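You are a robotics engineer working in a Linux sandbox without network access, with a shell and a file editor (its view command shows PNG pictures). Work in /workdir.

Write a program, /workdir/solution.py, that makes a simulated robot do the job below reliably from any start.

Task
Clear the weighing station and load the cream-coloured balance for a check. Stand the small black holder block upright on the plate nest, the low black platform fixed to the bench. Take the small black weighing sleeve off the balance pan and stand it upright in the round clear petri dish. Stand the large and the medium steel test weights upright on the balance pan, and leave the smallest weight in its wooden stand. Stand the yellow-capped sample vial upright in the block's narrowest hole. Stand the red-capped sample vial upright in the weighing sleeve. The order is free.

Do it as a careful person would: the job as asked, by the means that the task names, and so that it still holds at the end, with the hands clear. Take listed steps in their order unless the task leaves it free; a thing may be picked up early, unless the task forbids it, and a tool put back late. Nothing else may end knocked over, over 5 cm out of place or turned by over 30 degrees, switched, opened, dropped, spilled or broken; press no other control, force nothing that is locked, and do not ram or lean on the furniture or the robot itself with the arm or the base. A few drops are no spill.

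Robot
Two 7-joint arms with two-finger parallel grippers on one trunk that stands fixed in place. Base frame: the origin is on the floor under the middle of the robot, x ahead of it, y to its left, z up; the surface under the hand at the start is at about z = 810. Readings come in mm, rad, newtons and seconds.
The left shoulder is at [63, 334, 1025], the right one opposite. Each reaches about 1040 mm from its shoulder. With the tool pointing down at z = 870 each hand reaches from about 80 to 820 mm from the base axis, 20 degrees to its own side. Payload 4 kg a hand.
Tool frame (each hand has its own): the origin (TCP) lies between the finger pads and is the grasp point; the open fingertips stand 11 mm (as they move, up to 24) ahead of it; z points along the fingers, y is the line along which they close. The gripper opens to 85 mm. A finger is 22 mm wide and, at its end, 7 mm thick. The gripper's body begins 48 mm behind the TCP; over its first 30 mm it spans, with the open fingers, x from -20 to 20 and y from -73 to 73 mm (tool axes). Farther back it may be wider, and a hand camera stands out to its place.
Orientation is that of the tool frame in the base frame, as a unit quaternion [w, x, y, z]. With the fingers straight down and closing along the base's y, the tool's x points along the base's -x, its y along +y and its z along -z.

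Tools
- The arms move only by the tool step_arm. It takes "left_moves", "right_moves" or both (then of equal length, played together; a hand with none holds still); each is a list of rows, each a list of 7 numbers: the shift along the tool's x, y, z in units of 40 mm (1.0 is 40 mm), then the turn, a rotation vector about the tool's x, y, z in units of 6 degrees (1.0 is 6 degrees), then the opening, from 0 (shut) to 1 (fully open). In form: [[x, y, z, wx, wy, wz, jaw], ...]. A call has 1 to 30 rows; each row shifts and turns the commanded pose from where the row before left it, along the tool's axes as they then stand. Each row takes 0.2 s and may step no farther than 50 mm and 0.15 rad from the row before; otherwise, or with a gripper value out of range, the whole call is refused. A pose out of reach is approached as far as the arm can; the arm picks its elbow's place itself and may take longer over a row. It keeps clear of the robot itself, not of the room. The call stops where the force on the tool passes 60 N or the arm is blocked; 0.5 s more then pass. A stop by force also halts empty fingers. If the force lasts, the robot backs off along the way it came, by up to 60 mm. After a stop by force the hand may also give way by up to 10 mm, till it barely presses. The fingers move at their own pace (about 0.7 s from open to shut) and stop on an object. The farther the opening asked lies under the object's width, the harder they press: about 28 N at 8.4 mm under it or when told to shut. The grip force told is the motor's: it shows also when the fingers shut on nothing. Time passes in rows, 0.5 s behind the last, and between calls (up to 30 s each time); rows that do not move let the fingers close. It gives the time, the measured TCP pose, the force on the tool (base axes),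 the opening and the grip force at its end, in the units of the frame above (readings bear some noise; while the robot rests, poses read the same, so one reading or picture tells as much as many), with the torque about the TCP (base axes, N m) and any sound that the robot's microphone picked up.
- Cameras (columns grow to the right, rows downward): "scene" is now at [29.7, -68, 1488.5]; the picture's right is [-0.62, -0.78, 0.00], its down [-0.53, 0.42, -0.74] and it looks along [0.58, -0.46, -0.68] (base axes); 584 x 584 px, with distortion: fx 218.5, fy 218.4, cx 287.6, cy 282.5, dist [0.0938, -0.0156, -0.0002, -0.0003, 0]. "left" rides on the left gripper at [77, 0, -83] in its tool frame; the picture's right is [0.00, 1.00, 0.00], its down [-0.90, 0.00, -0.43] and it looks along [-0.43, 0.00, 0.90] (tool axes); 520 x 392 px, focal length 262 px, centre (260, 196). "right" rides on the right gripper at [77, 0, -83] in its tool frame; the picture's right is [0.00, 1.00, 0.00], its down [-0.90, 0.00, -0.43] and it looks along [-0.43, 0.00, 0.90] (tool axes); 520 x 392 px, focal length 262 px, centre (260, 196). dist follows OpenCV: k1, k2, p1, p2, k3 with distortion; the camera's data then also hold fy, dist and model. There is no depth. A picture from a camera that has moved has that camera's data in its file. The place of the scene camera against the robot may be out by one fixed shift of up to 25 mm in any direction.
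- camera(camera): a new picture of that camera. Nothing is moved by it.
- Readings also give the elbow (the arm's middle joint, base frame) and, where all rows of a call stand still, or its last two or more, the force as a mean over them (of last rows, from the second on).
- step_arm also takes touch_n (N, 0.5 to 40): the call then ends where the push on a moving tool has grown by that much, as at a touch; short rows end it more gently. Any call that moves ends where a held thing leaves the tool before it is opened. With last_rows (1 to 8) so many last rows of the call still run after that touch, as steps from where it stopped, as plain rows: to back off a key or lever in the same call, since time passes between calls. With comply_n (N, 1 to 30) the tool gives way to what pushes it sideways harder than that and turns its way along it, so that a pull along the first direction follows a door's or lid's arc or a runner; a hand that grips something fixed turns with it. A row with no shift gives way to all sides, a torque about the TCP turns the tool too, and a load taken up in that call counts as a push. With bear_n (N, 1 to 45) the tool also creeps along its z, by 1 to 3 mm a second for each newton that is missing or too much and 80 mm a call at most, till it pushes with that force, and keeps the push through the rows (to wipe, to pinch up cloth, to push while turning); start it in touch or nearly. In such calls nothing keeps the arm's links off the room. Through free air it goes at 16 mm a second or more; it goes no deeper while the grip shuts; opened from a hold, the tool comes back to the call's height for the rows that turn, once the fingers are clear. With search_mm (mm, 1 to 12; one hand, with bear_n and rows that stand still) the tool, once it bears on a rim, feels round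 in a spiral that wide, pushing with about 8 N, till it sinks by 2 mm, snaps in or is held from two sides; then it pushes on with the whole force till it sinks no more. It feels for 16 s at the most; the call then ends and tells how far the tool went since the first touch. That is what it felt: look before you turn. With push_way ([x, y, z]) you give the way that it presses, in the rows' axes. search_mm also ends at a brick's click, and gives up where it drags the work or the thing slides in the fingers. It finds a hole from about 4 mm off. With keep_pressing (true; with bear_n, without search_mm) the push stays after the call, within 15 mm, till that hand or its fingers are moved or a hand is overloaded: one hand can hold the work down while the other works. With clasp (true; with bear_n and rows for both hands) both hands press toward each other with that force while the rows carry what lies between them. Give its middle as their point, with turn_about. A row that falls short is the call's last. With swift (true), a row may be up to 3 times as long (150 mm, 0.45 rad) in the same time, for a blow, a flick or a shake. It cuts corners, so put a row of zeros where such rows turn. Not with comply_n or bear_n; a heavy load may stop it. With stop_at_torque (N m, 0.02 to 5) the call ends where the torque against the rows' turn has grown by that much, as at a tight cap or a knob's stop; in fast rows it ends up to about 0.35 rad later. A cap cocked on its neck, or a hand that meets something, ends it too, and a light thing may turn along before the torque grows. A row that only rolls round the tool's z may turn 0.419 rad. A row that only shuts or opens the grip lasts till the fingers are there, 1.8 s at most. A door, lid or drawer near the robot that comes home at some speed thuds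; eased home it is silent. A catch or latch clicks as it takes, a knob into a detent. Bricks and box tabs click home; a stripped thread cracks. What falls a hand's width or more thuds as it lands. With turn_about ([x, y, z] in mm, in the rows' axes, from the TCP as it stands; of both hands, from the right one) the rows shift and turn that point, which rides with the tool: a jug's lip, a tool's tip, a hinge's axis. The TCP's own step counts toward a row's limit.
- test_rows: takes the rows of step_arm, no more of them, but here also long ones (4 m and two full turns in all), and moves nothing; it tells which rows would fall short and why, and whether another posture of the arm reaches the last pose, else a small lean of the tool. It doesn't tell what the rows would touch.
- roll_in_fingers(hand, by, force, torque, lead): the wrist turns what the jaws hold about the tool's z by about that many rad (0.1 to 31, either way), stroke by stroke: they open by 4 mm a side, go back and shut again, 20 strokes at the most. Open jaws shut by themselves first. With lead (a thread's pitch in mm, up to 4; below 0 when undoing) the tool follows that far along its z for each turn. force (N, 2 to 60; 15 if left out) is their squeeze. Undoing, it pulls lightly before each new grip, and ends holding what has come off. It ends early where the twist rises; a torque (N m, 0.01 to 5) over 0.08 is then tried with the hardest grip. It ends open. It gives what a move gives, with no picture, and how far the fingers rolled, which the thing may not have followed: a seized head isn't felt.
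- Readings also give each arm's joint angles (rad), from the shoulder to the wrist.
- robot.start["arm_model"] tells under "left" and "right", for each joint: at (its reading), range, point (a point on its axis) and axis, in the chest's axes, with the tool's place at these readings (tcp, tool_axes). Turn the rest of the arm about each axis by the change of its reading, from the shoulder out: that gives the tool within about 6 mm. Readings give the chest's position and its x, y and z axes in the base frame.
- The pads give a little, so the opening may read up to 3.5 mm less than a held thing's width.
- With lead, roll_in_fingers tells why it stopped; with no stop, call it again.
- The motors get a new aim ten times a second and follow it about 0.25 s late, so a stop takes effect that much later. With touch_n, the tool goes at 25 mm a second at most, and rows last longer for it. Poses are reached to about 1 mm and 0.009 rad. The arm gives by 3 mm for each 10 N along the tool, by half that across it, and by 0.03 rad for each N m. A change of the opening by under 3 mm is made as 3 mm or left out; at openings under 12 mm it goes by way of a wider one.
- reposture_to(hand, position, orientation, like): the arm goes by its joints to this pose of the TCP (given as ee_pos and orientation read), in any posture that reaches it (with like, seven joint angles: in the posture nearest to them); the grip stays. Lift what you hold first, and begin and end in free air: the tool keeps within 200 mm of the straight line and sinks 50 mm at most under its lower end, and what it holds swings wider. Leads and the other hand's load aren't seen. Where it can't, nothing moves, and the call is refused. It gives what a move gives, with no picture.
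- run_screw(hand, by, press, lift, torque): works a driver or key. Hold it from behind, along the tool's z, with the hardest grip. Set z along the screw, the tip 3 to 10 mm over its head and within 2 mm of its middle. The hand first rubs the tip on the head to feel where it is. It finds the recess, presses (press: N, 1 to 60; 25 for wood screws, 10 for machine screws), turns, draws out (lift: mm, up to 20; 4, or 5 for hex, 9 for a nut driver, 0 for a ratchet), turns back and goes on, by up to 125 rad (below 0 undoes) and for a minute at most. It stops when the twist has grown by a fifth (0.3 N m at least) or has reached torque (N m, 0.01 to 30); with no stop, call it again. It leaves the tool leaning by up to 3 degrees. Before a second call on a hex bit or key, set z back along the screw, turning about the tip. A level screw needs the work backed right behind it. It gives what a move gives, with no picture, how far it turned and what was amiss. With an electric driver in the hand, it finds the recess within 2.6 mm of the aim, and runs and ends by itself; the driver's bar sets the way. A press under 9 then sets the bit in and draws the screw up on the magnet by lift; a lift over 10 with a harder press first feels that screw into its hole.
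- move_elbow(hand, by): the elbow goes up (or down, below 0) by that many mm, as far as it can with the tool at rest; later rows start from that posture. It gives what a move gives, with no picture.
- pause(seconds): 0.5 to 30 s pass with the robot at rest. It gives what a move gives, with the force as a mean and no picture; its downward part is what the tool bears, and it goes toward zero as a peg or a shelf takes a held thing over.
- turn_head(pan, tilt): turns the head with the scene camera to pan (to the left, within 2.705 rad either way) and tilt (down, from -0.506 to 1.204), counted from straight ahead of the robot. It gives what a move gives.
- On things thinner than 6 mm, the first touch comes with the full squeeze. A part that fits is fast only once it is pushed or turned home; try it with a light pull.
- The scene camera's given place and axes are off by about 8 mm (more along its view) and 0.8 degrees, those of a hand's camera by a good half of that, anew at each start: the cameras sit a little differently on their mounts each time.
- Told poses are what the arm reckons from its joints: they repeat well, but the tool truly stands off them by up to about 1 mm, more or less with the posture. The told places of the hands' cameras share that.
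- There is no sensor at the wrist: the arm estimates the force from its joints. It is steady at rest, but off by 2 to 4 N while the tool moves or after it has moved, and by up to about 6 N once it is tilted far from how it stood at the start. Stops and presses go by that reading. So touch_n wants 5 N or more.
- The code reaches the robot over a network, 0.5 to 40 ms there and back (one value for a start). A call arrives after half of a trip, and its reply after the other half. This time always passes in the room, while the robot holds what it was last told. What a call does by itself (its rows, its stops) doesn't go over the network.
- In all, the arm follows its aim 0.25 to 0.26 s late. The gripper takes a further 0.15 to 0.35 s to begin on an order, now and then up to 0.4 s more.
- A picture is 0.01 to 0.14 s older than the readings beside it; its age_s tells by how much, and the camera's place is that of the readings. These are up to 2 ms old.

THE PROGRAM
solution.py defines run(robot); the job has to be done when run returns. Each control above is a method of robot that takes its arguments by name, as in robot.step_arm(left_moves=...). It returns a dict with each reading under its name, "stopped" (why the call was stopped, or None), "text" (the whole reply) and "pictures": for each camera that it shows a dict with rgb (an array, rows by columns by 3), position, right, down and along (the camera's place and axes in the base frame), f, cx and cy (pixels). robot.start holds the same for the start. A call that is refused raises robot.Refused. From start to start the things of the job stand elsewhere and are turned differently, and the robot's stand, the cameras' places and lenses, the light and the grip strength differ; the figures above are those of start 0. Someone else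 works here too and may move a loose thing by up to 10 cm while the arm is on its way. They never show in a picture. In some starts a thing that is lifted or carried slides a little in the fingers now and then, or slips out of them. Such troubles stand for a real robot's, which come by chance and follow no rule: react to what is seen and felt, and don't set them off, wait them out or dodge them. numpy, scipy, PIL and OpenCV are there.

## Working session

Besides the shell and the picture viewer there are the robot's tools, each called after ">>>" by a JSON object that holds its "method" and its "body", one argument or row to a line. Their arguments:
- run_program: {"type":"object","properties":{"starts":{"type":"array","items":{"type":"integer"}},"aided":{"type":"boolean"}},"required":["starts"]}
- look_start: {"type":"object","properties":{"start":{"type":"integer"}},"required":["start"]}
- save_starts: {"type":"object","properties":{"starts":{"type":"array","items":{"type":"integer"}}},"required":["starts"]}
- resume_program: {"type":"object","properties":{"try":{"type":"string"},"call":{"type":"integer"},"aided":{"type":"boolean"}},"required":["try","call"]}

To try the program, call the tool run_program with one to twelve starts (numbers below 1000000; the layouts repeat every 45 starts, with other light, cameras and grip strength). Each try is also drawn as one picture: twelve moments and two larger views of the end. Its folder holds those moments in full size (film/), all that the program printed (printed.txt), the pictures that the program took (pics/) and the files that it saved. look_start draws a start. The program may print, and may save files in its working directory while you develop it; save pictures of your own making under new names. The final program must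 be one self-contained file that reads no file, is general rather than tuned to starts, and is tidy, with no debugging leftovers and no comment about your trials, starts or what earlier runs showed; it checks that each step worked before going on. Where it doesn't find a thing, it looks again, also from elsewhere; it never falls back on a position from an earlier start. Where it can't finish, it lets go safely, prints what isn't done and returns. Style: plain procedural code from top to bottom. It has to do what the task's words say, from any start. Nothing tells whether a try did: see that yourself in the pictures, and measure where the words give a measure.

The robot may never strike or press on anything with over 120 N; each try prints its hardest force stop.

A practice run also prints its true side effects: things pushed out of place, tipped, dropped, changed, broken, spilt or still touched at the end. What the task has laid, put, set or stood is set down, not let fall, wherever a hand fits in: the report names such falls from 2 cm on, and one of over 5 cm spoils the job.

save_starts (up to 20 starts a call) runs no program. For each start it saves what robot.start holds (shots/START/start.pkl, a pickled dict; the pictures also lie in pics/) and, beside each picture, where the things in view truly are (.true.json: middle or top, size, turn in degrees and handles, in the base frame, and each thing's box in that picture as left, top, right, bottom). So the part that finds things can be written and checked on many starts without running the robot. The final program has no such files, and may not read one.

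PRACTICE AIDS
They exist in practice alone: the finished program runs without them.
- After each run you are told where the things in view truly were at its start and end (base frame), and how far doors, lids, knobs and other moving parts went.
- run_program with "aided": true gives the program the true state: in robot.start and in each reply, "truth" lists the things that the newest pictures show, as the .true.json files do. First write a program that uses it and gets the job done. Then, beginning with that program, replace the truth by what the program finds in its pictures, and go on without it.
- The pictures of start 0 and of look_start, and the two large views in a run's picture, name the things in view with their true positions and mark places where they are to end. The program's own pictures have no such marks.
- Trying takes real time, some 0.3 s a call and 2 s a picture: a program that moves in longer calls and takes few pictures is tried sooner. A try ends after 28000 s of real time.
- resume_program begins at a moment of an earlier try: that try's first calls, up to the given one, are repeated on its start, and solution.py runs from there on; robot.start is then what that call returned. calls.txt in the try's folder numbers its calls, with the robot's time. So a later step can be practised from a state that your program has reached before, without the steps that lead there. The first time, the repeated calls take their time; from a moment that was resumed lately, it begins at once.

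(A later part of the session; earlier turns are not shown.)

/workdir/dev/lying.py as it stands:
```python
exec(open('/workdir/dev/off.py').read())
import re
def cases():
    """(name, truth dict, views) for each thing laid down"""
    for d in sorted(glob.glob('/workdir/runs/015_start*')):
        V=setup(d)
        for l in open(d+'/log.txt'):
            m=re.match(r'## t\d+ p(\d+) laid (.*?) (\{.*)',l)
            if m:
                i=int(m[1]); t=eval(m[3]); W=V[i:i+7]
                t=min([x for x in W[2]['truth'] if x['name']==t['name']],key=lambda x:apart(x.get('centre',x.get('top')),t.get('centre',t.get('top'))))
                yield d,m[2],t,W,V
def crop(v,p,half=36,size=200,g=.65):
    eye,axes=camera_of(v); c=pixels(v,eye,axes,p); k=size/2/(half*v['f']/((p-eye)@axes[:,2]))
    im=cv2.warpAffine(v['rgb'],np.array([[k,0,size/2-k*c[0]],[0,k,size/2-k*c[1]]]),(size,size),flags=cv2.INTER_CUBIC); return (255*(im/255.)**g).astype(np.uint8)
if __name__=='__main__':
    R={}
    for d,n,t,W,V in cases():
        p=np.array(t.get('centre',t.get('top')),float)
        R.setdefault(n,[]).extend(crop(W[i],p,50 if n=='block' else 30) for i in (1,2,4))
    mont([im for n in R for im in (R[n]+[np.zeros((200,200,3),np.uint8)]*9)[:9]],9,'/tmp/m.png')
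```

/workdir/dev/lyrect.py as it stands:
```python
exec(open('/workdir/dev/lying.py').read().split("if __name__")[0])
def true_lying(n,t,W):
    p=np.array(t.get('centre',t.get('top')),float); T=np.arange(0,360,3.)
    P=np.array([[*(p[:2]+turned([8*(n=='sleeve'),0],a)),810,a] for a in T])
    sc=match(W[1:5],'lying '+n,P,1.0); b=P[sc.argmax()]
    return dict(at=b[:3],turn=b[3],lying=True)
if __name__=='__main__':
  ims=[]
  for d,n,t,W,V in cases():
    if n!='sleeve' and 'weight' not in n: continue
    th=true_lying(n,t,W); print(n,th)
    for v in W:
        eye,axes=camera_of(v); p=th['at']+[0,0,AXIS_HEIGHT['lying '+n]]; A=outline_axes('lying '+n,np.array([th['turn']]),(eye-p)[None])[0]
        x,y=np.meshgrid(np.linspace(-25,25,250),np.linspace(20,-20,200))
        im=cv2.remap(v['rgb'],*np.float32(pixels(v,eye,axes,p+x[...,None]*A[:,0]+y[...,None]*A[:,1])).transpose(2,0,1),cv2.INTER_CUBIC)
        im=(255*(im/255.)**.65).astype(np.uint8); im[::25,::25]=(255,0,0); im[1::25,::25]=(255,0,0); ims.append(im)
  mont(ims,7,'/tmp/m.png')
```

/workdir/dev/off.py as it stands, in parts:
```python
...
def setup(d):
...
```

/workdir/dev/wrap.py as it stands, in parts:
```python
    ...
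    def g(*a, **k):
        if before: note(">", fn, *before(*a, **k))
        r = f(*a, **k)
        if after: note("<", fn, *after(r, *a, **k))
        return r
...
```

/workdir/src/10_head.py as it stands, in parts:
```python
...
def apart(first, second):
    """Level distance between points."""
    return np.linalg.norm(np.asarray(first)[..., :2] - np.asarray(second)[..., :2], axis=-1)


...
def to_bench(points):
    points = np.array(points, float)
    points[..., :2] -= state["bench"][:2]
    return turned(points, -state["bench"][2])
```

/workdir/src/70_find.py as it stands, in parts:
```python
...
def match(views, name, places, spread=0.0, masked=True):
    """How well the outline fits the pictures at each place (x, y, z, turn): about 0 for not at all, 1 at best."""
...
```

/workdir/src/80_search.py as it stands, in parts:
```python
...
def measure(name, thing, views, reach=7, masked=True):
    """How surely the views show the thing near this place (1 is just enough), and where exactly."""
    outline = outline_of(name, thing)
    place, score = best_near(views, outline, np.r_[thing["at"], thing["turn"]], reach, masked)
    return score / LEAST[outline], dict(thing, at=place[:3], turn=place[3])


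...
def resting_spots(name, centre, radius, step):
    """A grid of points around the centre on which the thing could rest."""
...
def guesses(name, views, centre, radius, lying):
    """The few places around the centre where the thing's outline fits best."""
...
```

View /tmp/m.png

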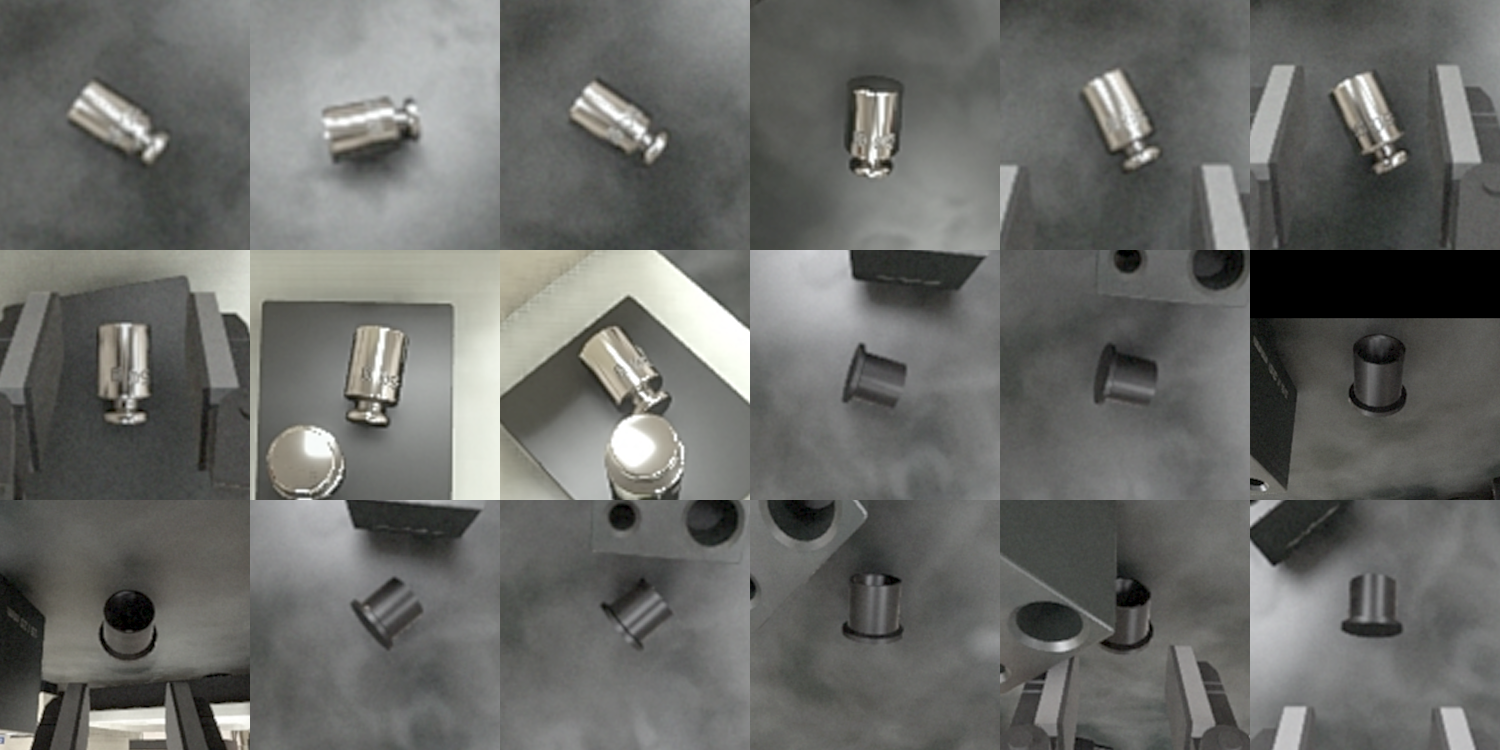

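```bash
cd /workdir; for f in runs/019*/log.txt; do grep '^##' $f | grep -E 'laid|> carry|< pick_up|< set_down|FAILED' | grep -A3 -E 'final False' | grep -vE '^--|final True|laid' | cut -d' ' -f2,4- | cut -c1-150; echo; done | head -90; cat > /tmp/t.py <<'E'
exec(open('/workdir/dev/lyrect.py').read().split("if __name__=='__main__':")[0])
V=setup('/workdir/runs/019_start4'); n='medium weight'; p=np.array([572,-202,810.])
th=true_lying(n,dict(centre=p),[0]+V[24:28]); print(th)
for W in (V[24:26],V[26:28],V[48:49]):
    print([match(W,'lying '+n,np.r_[th['at'],th['turn']][None],s) for s in (3.2,2.4,1.6,.8)],measure(n,th,W,3)[0])
print([(apart(g['at'],p).round(),g['turn']) for g in guesses(n,V[24:26],p,150,True)])
print(len(resting_spots(n,p,10,4)), to_bench(p))
E
python3 /tmp/t.py | sed 's/np.float[0-9]*//g'
```

```text
t196 > carry yellow vial right pick [684.9,-399.3,838.9,-79.9,-22.0] place [738.2,-413.6,839.3,64.7,68.0] cost 4.43 final False gap 24.00
t211 < pick_up True 14.40
t243 < set_down yellow vial held False 24.50

t218 > carry medium weight left pick [525.1,-44.5,838.2,12.4,38.0] place [476.1,-84.2,840.0,-123.0,-52.0] cost 4.44 final False gap 27.00
t233 < pick_up True 18.00
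t262 < set_down medium weight held False 26.90

t316 > carry red vial right pick [698.6,-402.4,838.2,-107.6,-38.0] place [742.0,-414.3,843.6,64.6,52.0] cost 3.92 final False gap 24.00
t336 < pick_up True 14.50
t368 < set_down red vial held False 24.40
t368 > carry sleeve right pick [692.2,-516.1,837.1,-112.5,-46.0] place [737.3,-502.1,839.7,26.5,44.0] cost 3.95 final False gap 28.50
t391 < pick_up True 19.60
t419 < set_down sleeve held False 28.30
t419 > carry yellow vial right pick [346.4,-603.4,837.1,-93.0,-46.0] place [547.1,-824.9,845.0,-86.5,44.0] cost 4.39 final False gap 24.00
t440 < pick_up True 14.50
t467 < set_down yellow vial held False 24.40

t293 > carry red vial right pick [640.3,-697.4,837.1,-142.5,-46.0] place [679.4,-697.7,845.0,10.3,44.0] cost 3.72 final False gap 24.00
t313 < pick_up True 14.50
t347 < set_down red vial held False 23.90
t347 > carry sleeve right pick [639.6,-471.6,837.1,-117.4,-46.0] place [735.1,-500.6,839.7,26.6,44.0] cost 4.07 final False gap 28.50
t368 < pick_up True 0.00
t390 > carry sleeve right pick [661.2,-473.1,838.9,-60.0,-22.0] place [691.3,-509.1,834.0,65.6,68.0] cost 5.51 final False gap 28.50
t403 < pick_up False 28.80
t420 > carry sleeve right pick [661.5,-472.9,838.9,-60.4,-22.0] place [691.3,-509.1,834.0,65.6,68.0] cost 7.49 final False gap 28.50
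t433 < pick_up False 28.30
t450 > carry sleeve right pick [649.0,-451.1,838.8,-60.4,30.0] place [641.3,-484.4,838.8,-55.6,30.0] cost 8.97 final False gap 28.50
t469 < pick_up True 24.80
t492 < set_down sleeve held False 27.90
t508 > carry sleeve right pick [642.3,-485.0,838.8,-57.0,30.0] place [689.5,-485.8,838.8,-44.4,30.0] cost 8.99 final False gap 28.50
t524 < pick_up True 24.80
t537 TRAVEL FAILED right [689.3,-485.6,867.3,-44.4,30.0] [694.2,-487.1,890.4,-44.7,31.5]
t537 < set_down sleeve held True 24.40
t579 > carry sleeve right pick [660.1,-489.0,838.9,24.0,-22.0] place [738.3,-557.1,834.0,52.7,68.0] cost 6.69 final False gap 28.50
t595 < pick_up True 19.90
t621 < set_down sleeve held False 28.30

t390 > carry large weight left pick [759.3,144.4,837.1,37.5,46.0] place [728.2,166.8,843.5,-122.5,-44.0] cost 3.82 final False gap 31.00
t421 < pick_up True 21.60
t450 < set_down large weight held False 30.90
t450 > carry sleeve right pick [885.7,-133.7,835.5,-19.9,54.0] place [725.3,-24.0,840.7,143.8,-36.0] cost 4.75 final False gap 28.50
t487 < pick_up True 19.50
t519 < set_down sleeve held False 28.30

t327 > carry red vial right pick [657.4,-458.0,837.1,-118.9,-46.0] place [730.2,-455.2,845.0,30.5,44.0] cost 3.87 final False gap 24.00
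t348 < pick_up True 14.40
t375 < set_down red vial held False 24.30
t397 > carry sleeve right pick [468.0,-450.0,838.2,-4.9,-38.0] place [689.4,-558.9,838.3,61.3,52.0] cost 4.55 final False gap 28.50
t415 < pick_up True 19.40
t444 < set_down sleeve held False 28.50

{'at': array([ 572., -202.,  810.]), 'turn': (186.0), 'lying': True}
[array([0.29]), array([0.36]), array([0.39]), array([0.39])] 1.247884933436552
[array([0.43]), array([0.46]), array([0.47]), array([0.46])] 1.458837324909193
[array([0.51]), array([0.56]), array([0.55]), array([0.52])] 1.847136655717459
[((128.0), (150.0)), ((101.0), (45.0)), ((139.0), (300.0)), ((139.0), (30.0)), ((148.0), (345.0))]
16 [-86.23 164.39 810.  ]
```

```bash
cd /workdir; ls; wc -l src/*; cat dev/build.sh; ls dev; ls runs | tail -20
```

```text
dev
old
pics
runs
shots
solution.py
src
start0
  114 src/10_head.py
  173 src/20_room.py
  222 src/30_plan.py
  147 src/40_move.py
   67 src/50_look.py
  103 src/60_see.py
  196 src/70_find.py
  166 src/80_search.py
  219 src/90_job.py
 1407 total
#!/bin/bash
cd /workdir
if [ "$1" = final ]; then cat src/[1-9]*.py > solution.py
else cat src/[1-9]*.py dev/wrap.py $1 > solution.py; fi
python3 -c "import ast;ast.parse(open('/workdir/solution.py').read())"
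aid.py
ba.py
base.py
build.sh
crops.py
data.py
exp_base.py
exp_lay.py
explore.py
fing.py
fix.py
geo.py
geofit.py
layouts.py
lg
lying.py
lyrect.py
lytest.py
mont.py
off.py
offplan.py
rect.py
wrap.py
012_start23
013_start23
014_start23
015_start11
015_start23
015_start6
016_start10
016_start19
016_start2
016_start23
016_start29
016_start42
017_start2
018_start2
019_start0
019_start12
019_start20
019_start33
019_start4
019_start8
```

```bash
cd /workdir; cat src/10_head.py src/20_room.py src/30_plan.py
```

```text
"""Clear the weighing station and load the balance.

Lengths are in mm and angles in degrees. A pose is (x, y, z, heading, tilt) of the TCP in the base
frame: the hand camera stands toward `heading`, and the fingers lean by `tilt` toward that side.
The bench frame has its origin under the middle of the plate nest and x along the nest's long side.
A loose thing is known by the point `at` on the surface under its middle, by its `turn` and by
whether it is `lying`; the top of a lying thing points toward `turn`.
"""
import cv2
import numpy as np
from scipy.optimize import least_squares
from scipy.spatial.transform import Rotation

SIDE = {"left": 1, "right": -1}
UPPER_ARM, FOREARM, HAND_LENGTH = 420.8, 314.4, 309.5
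OPEN = 85.2
HIGH = 1200.0

BENCH_Z, DISH_Z, NEST_Z, BALANCE_Z, PAN_Z = 810.0, 814.0, 839.0, 856.0, 868.0
PAN = np.array([295.5, 463.0])
NARROW_HOLE = np.array([-12.4, 13.3])

# The station's equipment in the bench frame: x from, x to, y from, y to, bottom, top.
FIXTURES = np.array([
    [-160, 700, -700, 582, 0, BENCH_Z],  # bench
    [-57, -19, 436, 470, 0, 821],  # shaker: four feet, rail, body, rack, vials
    [111, 149, 436, 470, 0, 821],
    [-57, -19, 525, 562, 0, 821],
    [111, 149, 525, 562, 0, 821],
    [-39, 131, 451, 461, 0, 821],
    [-39, 131, 459, 542, 0, 905],
    [-27, 101, 449, 537, 898, 930],
    [-21, 95, 455, 531, 898, 951],
    [195, 226, 392, 534, 0, 860],  # balance: front bar, base, pan, tower, display, lugs
    [224, 366, 395, 531, 0, BALANCE_Z],
    [255.5, 335.5, 431, 495, 0, PAN_Z],
    [362, 530, 392, 535, 0, 1040],
    [385, 530, 388, 538, 0, 1105],
    [378, 402, 372, 555, 0, 872],
    [-64, 64, -43, 43, 0, NEST_Z],  # nest and its corner tabs
    [-70, -55, -47, -33, 0, 845],
    [-70, -55, 33, 47, 0, 845],
    [55, 70, -47, -33, 0, 845],
    [55, 70, 33, 47, 0, 845],
    [-27, 7, 81, 153, 0, 935],  # clamp, its jaws and vial, and the vial's cap on the bench
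    [-20, 0, 96, 138, 0, 960],
    [-18, -2, 109, 125, 0, 986],
    [-69, -54, 270, 285, 0, 820],
    [425, 540, -75, 25, 0, 1090],  # plate hotel
    [225, 700, 660, 810, 0, 970],  # barrier posts and belt
    [-620, -268, -132, 68, 0, 900],  # control box
    [-51, 80, -288, -199, 0, 826],  # well plate and tube rack
    [-213, -85, -278, -188, 0, 862],
], float)

# The clamp's hoses, the shaker's lead and the balance's cord: a radius and points along them.
CABLES = [
    (10, [(-17, 155, 853), (-17, 185, 853), (0, 212, 846), (45, 240, 833), (90, 270, 820), (108, 283, 813)]),
    (7, [(108, 283, 815), (102, 340, 820), (112, 370, 830), (148, 430, 874), (152, 464, 880), (133, 467, 878)]),
    (10, [(445, 369, 815), (505, 380, 1075)]),
]

# Radius and height of each loose thing, its width in the fingers, and how far over its foot they
# end: as a rule, and where room is short.
SHAPES = {
    "dish": dict(radius=44.0, height=14.0),
    "block": dict(radius=33.0, height=53.0, width=51.0, grips=(25.0, 36.0)),
    "red vial": dict(radius=7.5, height=46.0, width=15.0, grips=(26.0, 17.0)),
    "yellow vial": dict(radius=7.5, height=46.0, width=15.0, grips=(31.0, 17.0)),
    "large weight": dict(radius=11.0, height=39.0, width=22.0, grips=(8.0, 15.0)),
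    "medium weight": dict(radius=9.0, height=30.0, width=18.0, grips=(6.0, 12.0)),
    "sleeve": dict(radius=12.5, height=22.0, width=19.5, grips=(7.0, 12.0)),
}
BLOCK_HALF = np.array([23.0, 25.5])

# What each thing is to stand in, how far its floor lies over its foot, and how deep it is.
HOLDERS = {"sleeve": ("dish", 4.0, 0.0), "red vial": ("sleeve", 3.0, 19.0), "yellow vial": ("block", 25.0, 28.0)}

state = {}


def wrap(angle, period=360.0):
    return (angle + period / 2) % period - period / 2


def unit(vectors):
    return vectors / np.maximum(np.linalg.norm(vectors, axis=-1, keepdims=True), 1e-9)


def apart(first, second):
    """Level distance between points."""
    return np.linalg.norm(np.asarray(first)[..., :2] - np.asarray(second)[..., :2], axis=-1)


def turned(points, angle):
    """Points (x, y, ...) turned about the vertical."""
    points = np.array(points, float)
    c, s = np.cos(np.radians(angle)), np.sin(np.radians(angle))
    points[..., :2] = points[..., :2] @ np.array([[c, s], [-s, c]])
    return points


def from_bench(points):
    points = turned(points, state["bench"][2])
    points[..., :2] += state["bench"][:2]
    return points


def to_bench(points):
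    points = np.array(points, float)
    points[..., :2] -= state["bench"][:2]
    return turned(points, -state["bench"][2])


# ---------------------------------------------------------------- the arm and the room around it

def axes_of(heading, tilt):
    h, t = np.broadcast_arrays(np.radians(heading), np.radians(tilt))
    x = np.stack([np.cos(t) * np.cos(h), np.cos(t) * np.sin(h), np.sin(t)], -1)
    z = np.stack([np.sin(t) * np.cos(h), np.sin(t) * np.sin(h), -np.cos(t)], -1)
    return np.stack([x, np.cross(z, x), z], -1)


def shoulder(hand):
    return np.array([60.0, 330.0 * SIDE[hand], 1025.0])


def bearing(hand, points):
    offset = np.asarray(points)[..., :2] - shoulder(hand)[:2]
    return np.degrees(np.arctan2(offset[..., 1], offset[..., 0]))


def unwound(hand, poses):
    """The same poses with the heading that the wrist reaches without passing its stop."""
    poses = np.array(poses, float)
    poses[..., 3] = bearing(hand, poses) + wrap(poses[..., 3] - bearing(hand, poses))
    return poses


def angle_about(axis, start, end):
    return np.arctan2((np.cross(start, end) * axis).sum(-1), (start * end).sum(-1))


def posture(hand, poses):
    """Elbow, wrist and joint angles of the arm that holds these poses with its elbow up."""
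    axes = axes_of(poses[..., 3], poses[..., 4])
    tool = axes[..., 2]
    wrist = poses[..., :3] - HAND_LENGTH * tool
    line = wrist - shoulder(hand)
    span = np.clip(np.linalg.norm(line, axis=-1, keepdims=True), 120, UPPER_ARM + FOREARM - 0.1)
    line = unit(line)
    up = unit([0, 0, 1] - line * line[..., 2:])
    along = (UPPER_ARM ** 2 - FOREARM ** 2 + span ** 2) / (2 * span)
    upper = along * line + np.sqrt(UPPER_ARM ** 2 - along ** 2) * up
    elbow = shoulder(hand) + upper
    fore, hinge = unit(wrist - elbow), np.cross(up, line)
    bend = unit(np.cross(fore, tool))
    side = SIDE[hand]
    joints = np.stack([-side * np.radians(bearing(hand, wrist)),
                       angle_about(hinge, np.array([0, 0, 1.0]), unit(upper)),
                       np.zeros(line.shape[:-1]),
                       angle_about(hinge, unit(upper), fore),
                       side * angle_about(fore, hinge, bend),
                       angle_about(bend, fore, tool),
                       side * angle_about(tool, bend, -axes[..., 1])], -1)
    return elbow, wrist, joints


def strain(hand, poses):
    """0 for an easy posture, 1 at the end of what the arm can do."""
    elbow, wrist, joints = posture(hand, poses)
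    span, line = np.linalg.norm(wrist - shoulder(hand), axis=-1), unit(wrist - shoulder(hand))
    hand_angle, forearm_angle = (np.arccos(np.clip((unit(part) * line).sum(-1), -1, 1)) for part in (poses[..., :3] - wrist, wrist - elbow))
    least_bend = hand_angle - forearm_angle  # wherever the elbow swings; at 0 the wrist may flip over
    roll, bend, spin = np.abs(np.moveaxis(joints[..., 4:], -1, 0))
    spin = np.where(roll < 2, spin, np.radians(abs(poses[..., 3] - bearing(hand, poses))) + 1.5)
    return np.max([0 * span, (span - 640) / 94.5, (380 - span) / 95, (260 - apart(poses, shoulder(hand))) / 90,
                   (0.3 - joints[..., 1]) / 0.25,
                   (0.5 - least_bend) / 0.55, (bend - 1.7) / 0.25, (roll - 1.2) / 2.1, (spin - 1.6) / 1.1,
                   abs(poses[..., 3] - bearing(hand, poses)) / 40 - 3,
                   (-SIDE[hand] * bearing(hand, wrist) - 55) / 30,
                   (SIDE[hand] * bearing(hand, wrist) - 100) / 30], axis=0)


def fingertip(gap):
    return np.sqrt(57.4 ** 2 - (gap / 2 - 5.6) ** 2) - 32.9


def hand_balls(gap):
    """Balls (x, y, z, radius) in the tool frame that cover the hand."""
    y, tip = gap / 2, fingertip(gap)
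    pivot = np.array([0, y + 25.5, tip - 51, 8])
    knuckle = np.array([0, 55 + gap / 12, -63 - gap / 3.6, 9])
    quarter = np.array([[7.5, y + 3.3, tip - 3.5, 3.5], [7, y + 4, tip - 13, 4.2], [6, y + 5.5, tip - 26, 5.5],
                        [6, y + 9, tip - 40, 8], [12, y / 2 + 9, tip / 2 - 62, 9], [0, 20, -76, 22],
                        pivot, knuckle, (pivot + knuckle) / 2])
    half = np.vstack([quarter, quarter[:5] * [-1, 1, 1, 1], [[62, 22, -158, 28], [-36, 10, -103, 22]]])
    middle = [[83, 0, -97, 26], [50, 0, -100, 24], [0, 0, -103, 42], [0, 0, -140, 40], [0, 0, -180, 40],
              [0, 0, -220, 44], [0, 0, -262, 50], [0, 0, -HAND_LENGTH, 58]]
    return np.vstack([half, half * [1, -1, 1, 1], middle])


def corners_of(name, thing):
    """Points around both ends of a loose thing."""
    radius, height = SHAPES[name]["radius"], SHAPES[name]["height"]
    points = np.array([turned([radius, 0, z], angle) for z in (0, height) for angle in range(0, 360, 45)])
    if name == "block":
        points[:, :2] = np.clip(1.1 * points[:, :2], -BLOCK_HALF, BLOCK_HALF)
    if thing["lying"]:
        points = points[:, ::-1] + [-height / 2, 0, radius]
    return thing["at"] + turned(points, thing["turn"])


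def fixed_solids():
    """Rows of (x, y, half x, half y, bottom, top, ring, rounding) in the bench frame."""
    rows = [[(x0 + x1) / 2, (y0 + y1) / 2, (x1 - x0) / 2, (y1 - y0) / 2, bottom, top, 0, 0]
            for x0, x1, y0, y1, bottom, top in FIXTURES]
    for radius, points in CABLES:
        for start, end in zip(points, points[1:]):
            for x, y, z in np.linspace(start, end, 2 + int(apart(start, end) / 11))[1:]:
                rows.append([x, y, 0, 0, z - 45, z + radius, 0, radius])
    return np.array(rows)


FIXED_SOLIDS = fixed_solids()


def loose_solids(skip=None):
    rows = []
    for name, thing in state["things"].items():
        if name != skip:
            radius, height = SHAPES[name]["radius"], SHAPES[name]["height"]
            if thing["lying"]:
                radius, height = np.hypot(radius, height / 2), 2 * radius
            ring, rounding = (radius - 1, 1.0) if name == "dish" else (0.0, radius)
            rows.append([*to_bench(thing["at"])[:2], 0, 0, 0, thing["at"][2] + height, ring, rounding])
    return np.reshape(rows, (-1, 8))


def distance_to(solids, points, far=100.0):
    """How far the points are from the nearest solid, up to `far`."""
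    points = to_bench(points).astype(np.float32)
    least = np.full(points.shape[:-1], far, np.float32)
    x, y, z = (points[..., i].copy() for i in range(3))
    low, high = points.reshape(-1, 3).min(0) - far, points.reshape(-1, 3).max(0) + far
    half = solids[:, 2:4] + solids[:, 6:].sum(1, keepdims=True)
    near = (solids[:, :2] + half > low[:2]).all(1) & (solids[:, :2] - half < high[:2]).all(1) & (solids[:, 5] > low[2])
    for cx, cy, hx, hy, bottom, top, ring, rounding in solids[near].tolist():
        aside = np.sqrt(np.maximum(abs(x - cx) - hx, 0) ** 2 + np.maximum(abs(y - cy) - hy, 0) ** 2)
        aside = np.maximum(abs(aside - ring) - rounding, 0)
        least = np.minimum(least, np.sqrt(aside ** 2 + np.maximum(np.maximum(z - top, bottom - z), 0) ** 2))
    return least


def clearance(hand, poses, gap, skip=None, load=None):
    """Least free distance around the hand, the arm and the `load`, a set of points in the tool frame."""
    solids, balls = np.vstack([FIXED_SOLIDS, loose_solids(skip)]), hand_balls(gap)
    if load is not None:
        balls = np.vstack([balls, np.column_stack([load, np.zeros(len(load))])])
    centres = poses[:, None, :3] + balls[:, :3] @ axes_of(poses[:, 3], poses[:, 4]).swapaxes(1, 2)
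    column = np.where(centres[..., 2] < 1150, apart(centres, shoulder(hand)) - 70, np.inf)
    least = (np.minimum(distance_to(solids, centres), column) - balls[:, 3]).min(1)
    elbow, wrist, _ = posture(hand, poses)
    forearm = elbow[:, None] + np.linspace(0, 0.85, 6)[:, None] * (wrist - elbow)[:, None]
    return np.minimum(least, distance_to(solids, forearm).min(1) - 65)


def surface_under(points):
    """The points moved onto the surface below them; their z is nan where no loose thing can rest."""
    points = np.column_stack([points[:, :2], np.full(len(points), BENCH_Z)])
    x, y = to_bench(points).T[:2]
    for x0, x1, y0, y1, bottom, top in FIXTURES:
        points[(x > x0 + 2) & (x < x1 - 2) & (y > y0 + 2) & (y < y1 - 2) & (points[:, 2] < top) & (bottom == 0), 2] = top
    points[~np.isin(points[:, 2], [BENCH_Z, NEST_Z, BALANCE_Z, PAN_Z]), 2] = np.nan
    if "dish" in state["things"]:
        points[apart(points, state["things"]["dish"]["at"]) < 38, 2] = DISH_Z
    return points


def shifted(pose, up=0.0, back=0.0):
    pose = np.array(pose, float)
    pose[..., 2] += up
    pose[..., 0] -= back * np.cos(np.radians(pose[..., 3]))
    pose[..., 1] -= back * np.sin(np.radians(pose[..., 3]))
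    return pose


# ---------------------------------------------------------------- choosing grips and paths

TILTS = (-30, -22, -10, 0, 10, 22, 30, 38, 46, 54, 62, 68, 74)
FINGER_LENGTH, FINGER_HALF, CORNER = 24.0, 11.0, 4.5


def poses_holding(hand, point, headings, tilt, hold):
    """Poses that bring `hold`, a point in the tool frame, to the given point; without headings, from all sides."""
    headings = bearing(hand, point) + np.arange(-150, 151, 10.0) if headings is None else np.asarray(headings, float)
    at = point - axes_of(headings, tilt) @ hold
    return unwound(hand, np.concatenate([at, np.stack([headings, np.full_like(headings, tilt)], -1)], -1))


def standing_grips(name, thing, cramped):
    """Ways to hold a standing thing; where room is short, also off its middle or at another height."""
    usual, other = SHAPES[name]["grips"]
    headings = thing["turn"] + np.arange(0, 360, 90.0) if name == "block" else None
    grips = []
    for tilt in TILTS:
        s, c = np.sin(np.radians(tilt)), np.cos(np.radians(tilt))
        middle = FINGER_LENGTH / 2 * s
        by_corner = np.sign(tilt) * (FINGER_LENGTH * abs(s) + FINGER_HALF * c - CORNER)
        variants = [(middle, usual, 0.0)]
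        for height, extra in ((usual, 0.0), ((usual + other) / 2, 0.3), (other, 0.5)) if cramped else ():
            if name == "block":
                variants += [(middle + aside, height, extra + abs(aside) / 15) for aside in (-12, 0, 12) if aside or extra]
                continue
            variants += [(middle, height, extra)] if extra else []
            if tilt and height + 2 * FINGER_HALF * abs(s) - CORNER * abs(s) / c < 0.66 * SHAPES[name]["height"]:
                variants += [(by_corner, height, extra + 1.6), ((middle + by_corner) / 2, height, extra + 0.6)]
        for ahead, height, extra in variants:
            hold = axes_of(0, tilt).T @ [ahead, 0, -height - FINGER_LENGTH * c - FINGER_HALF * abs(s)]
            cost = min(((tilt - 34) / 35) ** 2 if "vial" in name else ((tilt - 25) / 45) ** 2, 2) + extra
            grips.append(dict(headings=headings, tilt=tilt, hold=hold, place_tilt=tilt, place_hold=hold,
                              lying=False, cost=cost, final="vial" not in name or not extra))
    return grips


def lying_grips(name, thing):
    """Ways to hold a lying thing: from its top's side to stand it up, else to lay it where there is room."""
    radius, height = SHAPES[name]["radius"], SHAPES[name]["height"]
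    grips = []
    for way in (1, -1):
        for lean in (-46, -30, -15, 0, 14, 22, 30, 38, 46, 54, 62, 70):
            tilt, upright = -way * lean, lean >= 22
            axes = axes_of(0, tilt)
            along = FINGER_HALF * axes[0, 0] - 0.28 * height if upright else 0
            tool = np.array([way * along, 0, 2.5 + FINGER_HALF * abs(axes[2, 0])]) - FINGER_LENGTH * axes[:, 2]
            hold, foot = -axes.T @ tool, axes.T @ ([-way * height / 2, 0, radius] - tool)
            grips.append(dict(headings=np.array([thing["turn"] + 90 - 90 * way]), tilt=tilt, hold=hold,
                              place_tilt=tilt + 90 * way * upright, place_hold=foot if upright else hold,
                              lying=not upright, cost=0 if upright else 5, final=False))
    return grips


def best_poses(hand, name, groups, gap):
    """From each group of poses around the thing, the one with most ease and room, and its cost."""
    poses = np.vstack(groups)
    hard = np.maximum(strain(hand, poses), strain(hand, shifted(poses, up=30)))
    costs, within = np.where(hard < 1, 2.5 * hard ** 3 + 30 * np.maximum(hard - 0.9, 0), np.inf), np.flatnonzero(hard < 1)
    for up, weight in ((0, 0), (6, 4), (35, 2)):
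        if len(within):
            room = clearance(hand, shifted(poses[within], up), gap, name)
            costs[within] += weight * (np.clip(1 - room / 8, 0, 1) + np.clip(1 - room / 16, 0, 1) ** 2)
            costs[within] += np.where(room < -1, np.inf, 3 * np.maximum(1.5 - room, 0))
            within = within[room >= -1]
    costs += 0.1 * ((poses[:, 3] - bearing(hand, poses)) / 60) ** 2
    for failed in state["failed"]:
        if failed["hand"] == hand:
            costs += 2 * ((apart(poses, failed["pose"]) < 40) & (abs(poses[:, 3:] - failed["pose"][3:]).max(1) < 15))
    best, first = [], 0
    for group in groups:
        i = first + costs[first:first + len(group)].argmin()
        best.append((poses[i], costs[i]))
        first += len(group)
    return best


def picks(name, thing, cramped=False):
    """The grips that can be had on a thing, the cheapest first."""
    grips = lying_grips(name, thing) if thing["lying"] else standing_grips(name, thing, cramped)
    gap, found = SHAPES[name]["width"] + (9 if cramped else 14), []
    for hand in SIDE:
        groups = [poses_holding(hand, thing["at"], grip["headings"], grip["tilt"], grip["hold"]) for grip in grips]
        for grip, (pose, cost) in zip(grips, best_poses(hand, name, groups, gap)):
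            if np.isfinite(cost):
                found.append(dict(grip, hand=hand, pick=pose, gap=gap, cost=grip["cost"] + cost))
    return sorted(found, key=lambda grip: grip["cost"])


def best_place(name, grips, targets):
    """The cheapest plan that sets the thing down on one of the targets with one of the grips."""
    best = dict(cost=np.inf)
    for hand in SIDE:
        own = [grip for grip in grips if grip["hand"] == hand]
        for target in targets if own else []:
            groups = [poses_holding(hand, target, None, grip["place_tilt"], grip["place_hold"]) for grip in own]
            for grip, (pose, cost) in zip(own, best_poses(hand, name, groups, own[0]["gap"])):
                if grip["cost"] + cost < best["cost"]:
                    best = dict(grip, cost=grip["cost"] + cost, place=pose, target=target)
    return best


def seat(name):
    """Where the thing's foot belongs in its holder, as the holder stands now."""
    holder, floor, _ = HOLDERS[name]
    stand = state["things"][holder]
    return stand["at"] + turned(np.r_[NARROW_HOLE * (holder == "block"), floor], stand["turn"])


def in_place(name):
    things = state["things"]
    if name not in things or things[name]["lying"]:
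        return False
    at = things[name]["at"]
    if name in HOLDERS:
        return in_place(HOLDERS[name][0]) and apart(at, seat(name)) < (31 if name == "sleeve" else 5) and abs(at[2] - seat(name)[2]) < 5
    if name == "block":
        return at[2] == NEST_Z and (abs(to_bench(at)[:2]) < [30, 14]).all()
    return name == "dish" or at[2] == PAN_Z and (abs(to_bench(at)[:2] - PAN) < [30, 22]).all()


def targets(name):
    """Free places where the thing is to end."""
    if name in HOLDERS and not in_place(HOLDERS[name][0]):
        return [from_bench([0, 0, NEST_Z + 25])]
    if "vial" in name:
        return [seat(name)]
    if name == "sleeve":
        spots = seat(name) + [[0, 0, 0]]
    elif name == "block":
        spots = from_bench([[0, 0, NEST_Z]])
    else:
        crowded = any(thing["at"][2] == PAN_Z for other, thing in state["things"].items() if other != name)
        spots = from_bench([[*(PAN + (x, y)), PAN_Z] for x in ((-19, 19) if crowded else (17,)) for y in (-10, 10)])
    return list(spots[distance_to(loose_solids(name), spots) > SHAPES[name]["radius"] + 4])


def free_spots(name, near):
    """Places on the bench where the thing can stand well clear of everything, the nearest first."""
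    x, y = np.meshgrid(np.arange(-100, 400, 50.0), np.arange(-130, 550, 50.0))
    spots = surface_under(from_bench(np.column_stack([x.ravel(), y.ravel()])))
    spots = spots[(spots[:, 2] == BENCH_Z) & (apart(spots, near) > 30)]
    spots = spots[distance_to(np.vstack([FIXED_SOLIDS[1:], loose_solids(name)]), spots) > SHAPES[name]["radius"] + 45]
    return spots[apart(spots, near).argsort()]


def plan_carry(name):
    """The best way to bring a thing to its place: in one go, or first to a spot on the bench."""
    thing, goals = state["things"][name], targets(name)
    ready = name not in HOLDERS or in_place(HOLDERS[name][0])
    for cramped in (False, True):
        grips = picks(name, thing, cramped)
        best = best_place(name, [grip for grip in grips if grip["final"] and ready], goals)
        if best["cost"] < 3.5:
            return best
    few = [grip for hand in SIDE for grip in [grip for grip in grips if grip["hand"] == hand][:8]]
    for spot in free_spots(name, thing["at"]) if few and goals else []:
        detour = 2.5 + apart(spot, thing["at"]) / 300
        if grips[0]["cost"] + detour > best["cost"]:
            break
        first = best_place(name, few, [spot])
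        if first["cost"] + detour < best["cost"]:
            turn = thing["turn"] + first["place"][3] - first["pick"][3]
            second = best_place(name, picks(name, dict(at=spot, turn=turn, lying=False)), goals)
            if first["cost"] + detour + second["cost"] < best["cost"]:
                best = dict(first, cost=first["cost"] + detour + second["cost"], final=False)
    return best


def next_carry():
    """The thing to move next and its plan: first what lies or is hard to reach, then what is easiest."""
    things, choices = state["things"], []
    for name in [name for name in things if not in_place(name) and state["tries"][name] < 9]:
        urgent = things[name]["lying"] or min(apart(things[name]["at"], shoulder(hand)) for hand in SIDE) > 990
        waits = name in HOLDERS and not in_place(HOLDERS[name][0])
        waits |= "weight" in name and "sleeve" in things and things["sleeve"]["at"][2] == PAN_Z
        if urgent or not waits:
            plan = plan_carry(name)
            if np.isfinite(plan["cost"]):
                choices.append((plan["cost"] - 20 * urgent + 2 * state["tries"][name], name, plan))
    return min(choices, key=lambda choice: choice[0])[1:] if choices else (None, None)


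def between(start, end, step, turn):
    change = np.abs(end - start)
    count = int(np.ceil(max(np.linalg.norm(change[:3]) / step, (change[3] + change[4]) / turn, 1)))
    return np.linspace(start, end, count + 1)[1:]


def route(hand, start, goal, gap, load=None):
    """Corner poses of a low, free path that rises, crosses over the loose things and comes down."""
    ends = np.array([start, goal])
    hang = FINGER_LENGTH if load is None else -(axes_of(ends[:, 3], ends[:, 4]) @ load.T)[:, 2].min()
    floor = BENCH_Z + SHAPES["block"]["height"] + 14 + hang
    rng, options = np.random.default_rng(0), []
    for height in np.arange(floor, HIGH + 30, 20):
        options.append([np.r_[end[:2], max(end[2], height), end[3:]] for end in ends])
    for i in range(600):
        first, last = (np.r_[end[:2], max(end[2], rng.uniform(floor - 25, floor + 120)), end[3:]] for end in ends)
        via = first + (last - first) * rng.uniform(0.1, 0.9) + rng.normal(0, [130, 130, 0, 25, 12 * (load is None)])
        via[2] = rng.uniform(floor, HIGH + 20)
        options.append([shifted(first, back=i % 2 * rng.uniform(-30, 50)), via, shifted(last, back=i % 2 * rng.uniform(-30, 50))])

    def length(corners):
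        steps = np.diff([start, *corners, goal], axis=0) * [1, 1, 1 if load is None else 3, 1, 1]
        return np.linalg.norm(steps, axis=1).sum() + 80 * len(corners)

    at_ends, options = clearance(hand, ends, gap, load=load), sorted(options, key=length)
    for limit, margin in ((0.8, 22), (0.97, 14), (1.05, 8)):
        for corners in options:
            path = np.array([start, *corners, goal])
            poses = np.vstack([between(a, b, 15, 6) for a, b in zip(path, path[1:])])
            away = apart(poses[:, None], ends) + abs(poses[:, None, 3:] - ends[:, 3:]).sum(-1)
            if (strain(hand, poses) > np.maximum(limit, (strain(hand, ends) + 0.08 - away / 1500).max(1))).any():
                continue
            needed = np.minimum(margin, (np.minimum(0.8 * at_ends, 8) - 0.3 + 0.12 * away).min(1))
            if (clearance(hand, poses, gap, load=load) >= needed).all():
                return [pose for pose, before in zip(path[1:], path) if np.abs(pose - before).max() > 0.01]
    return None
```

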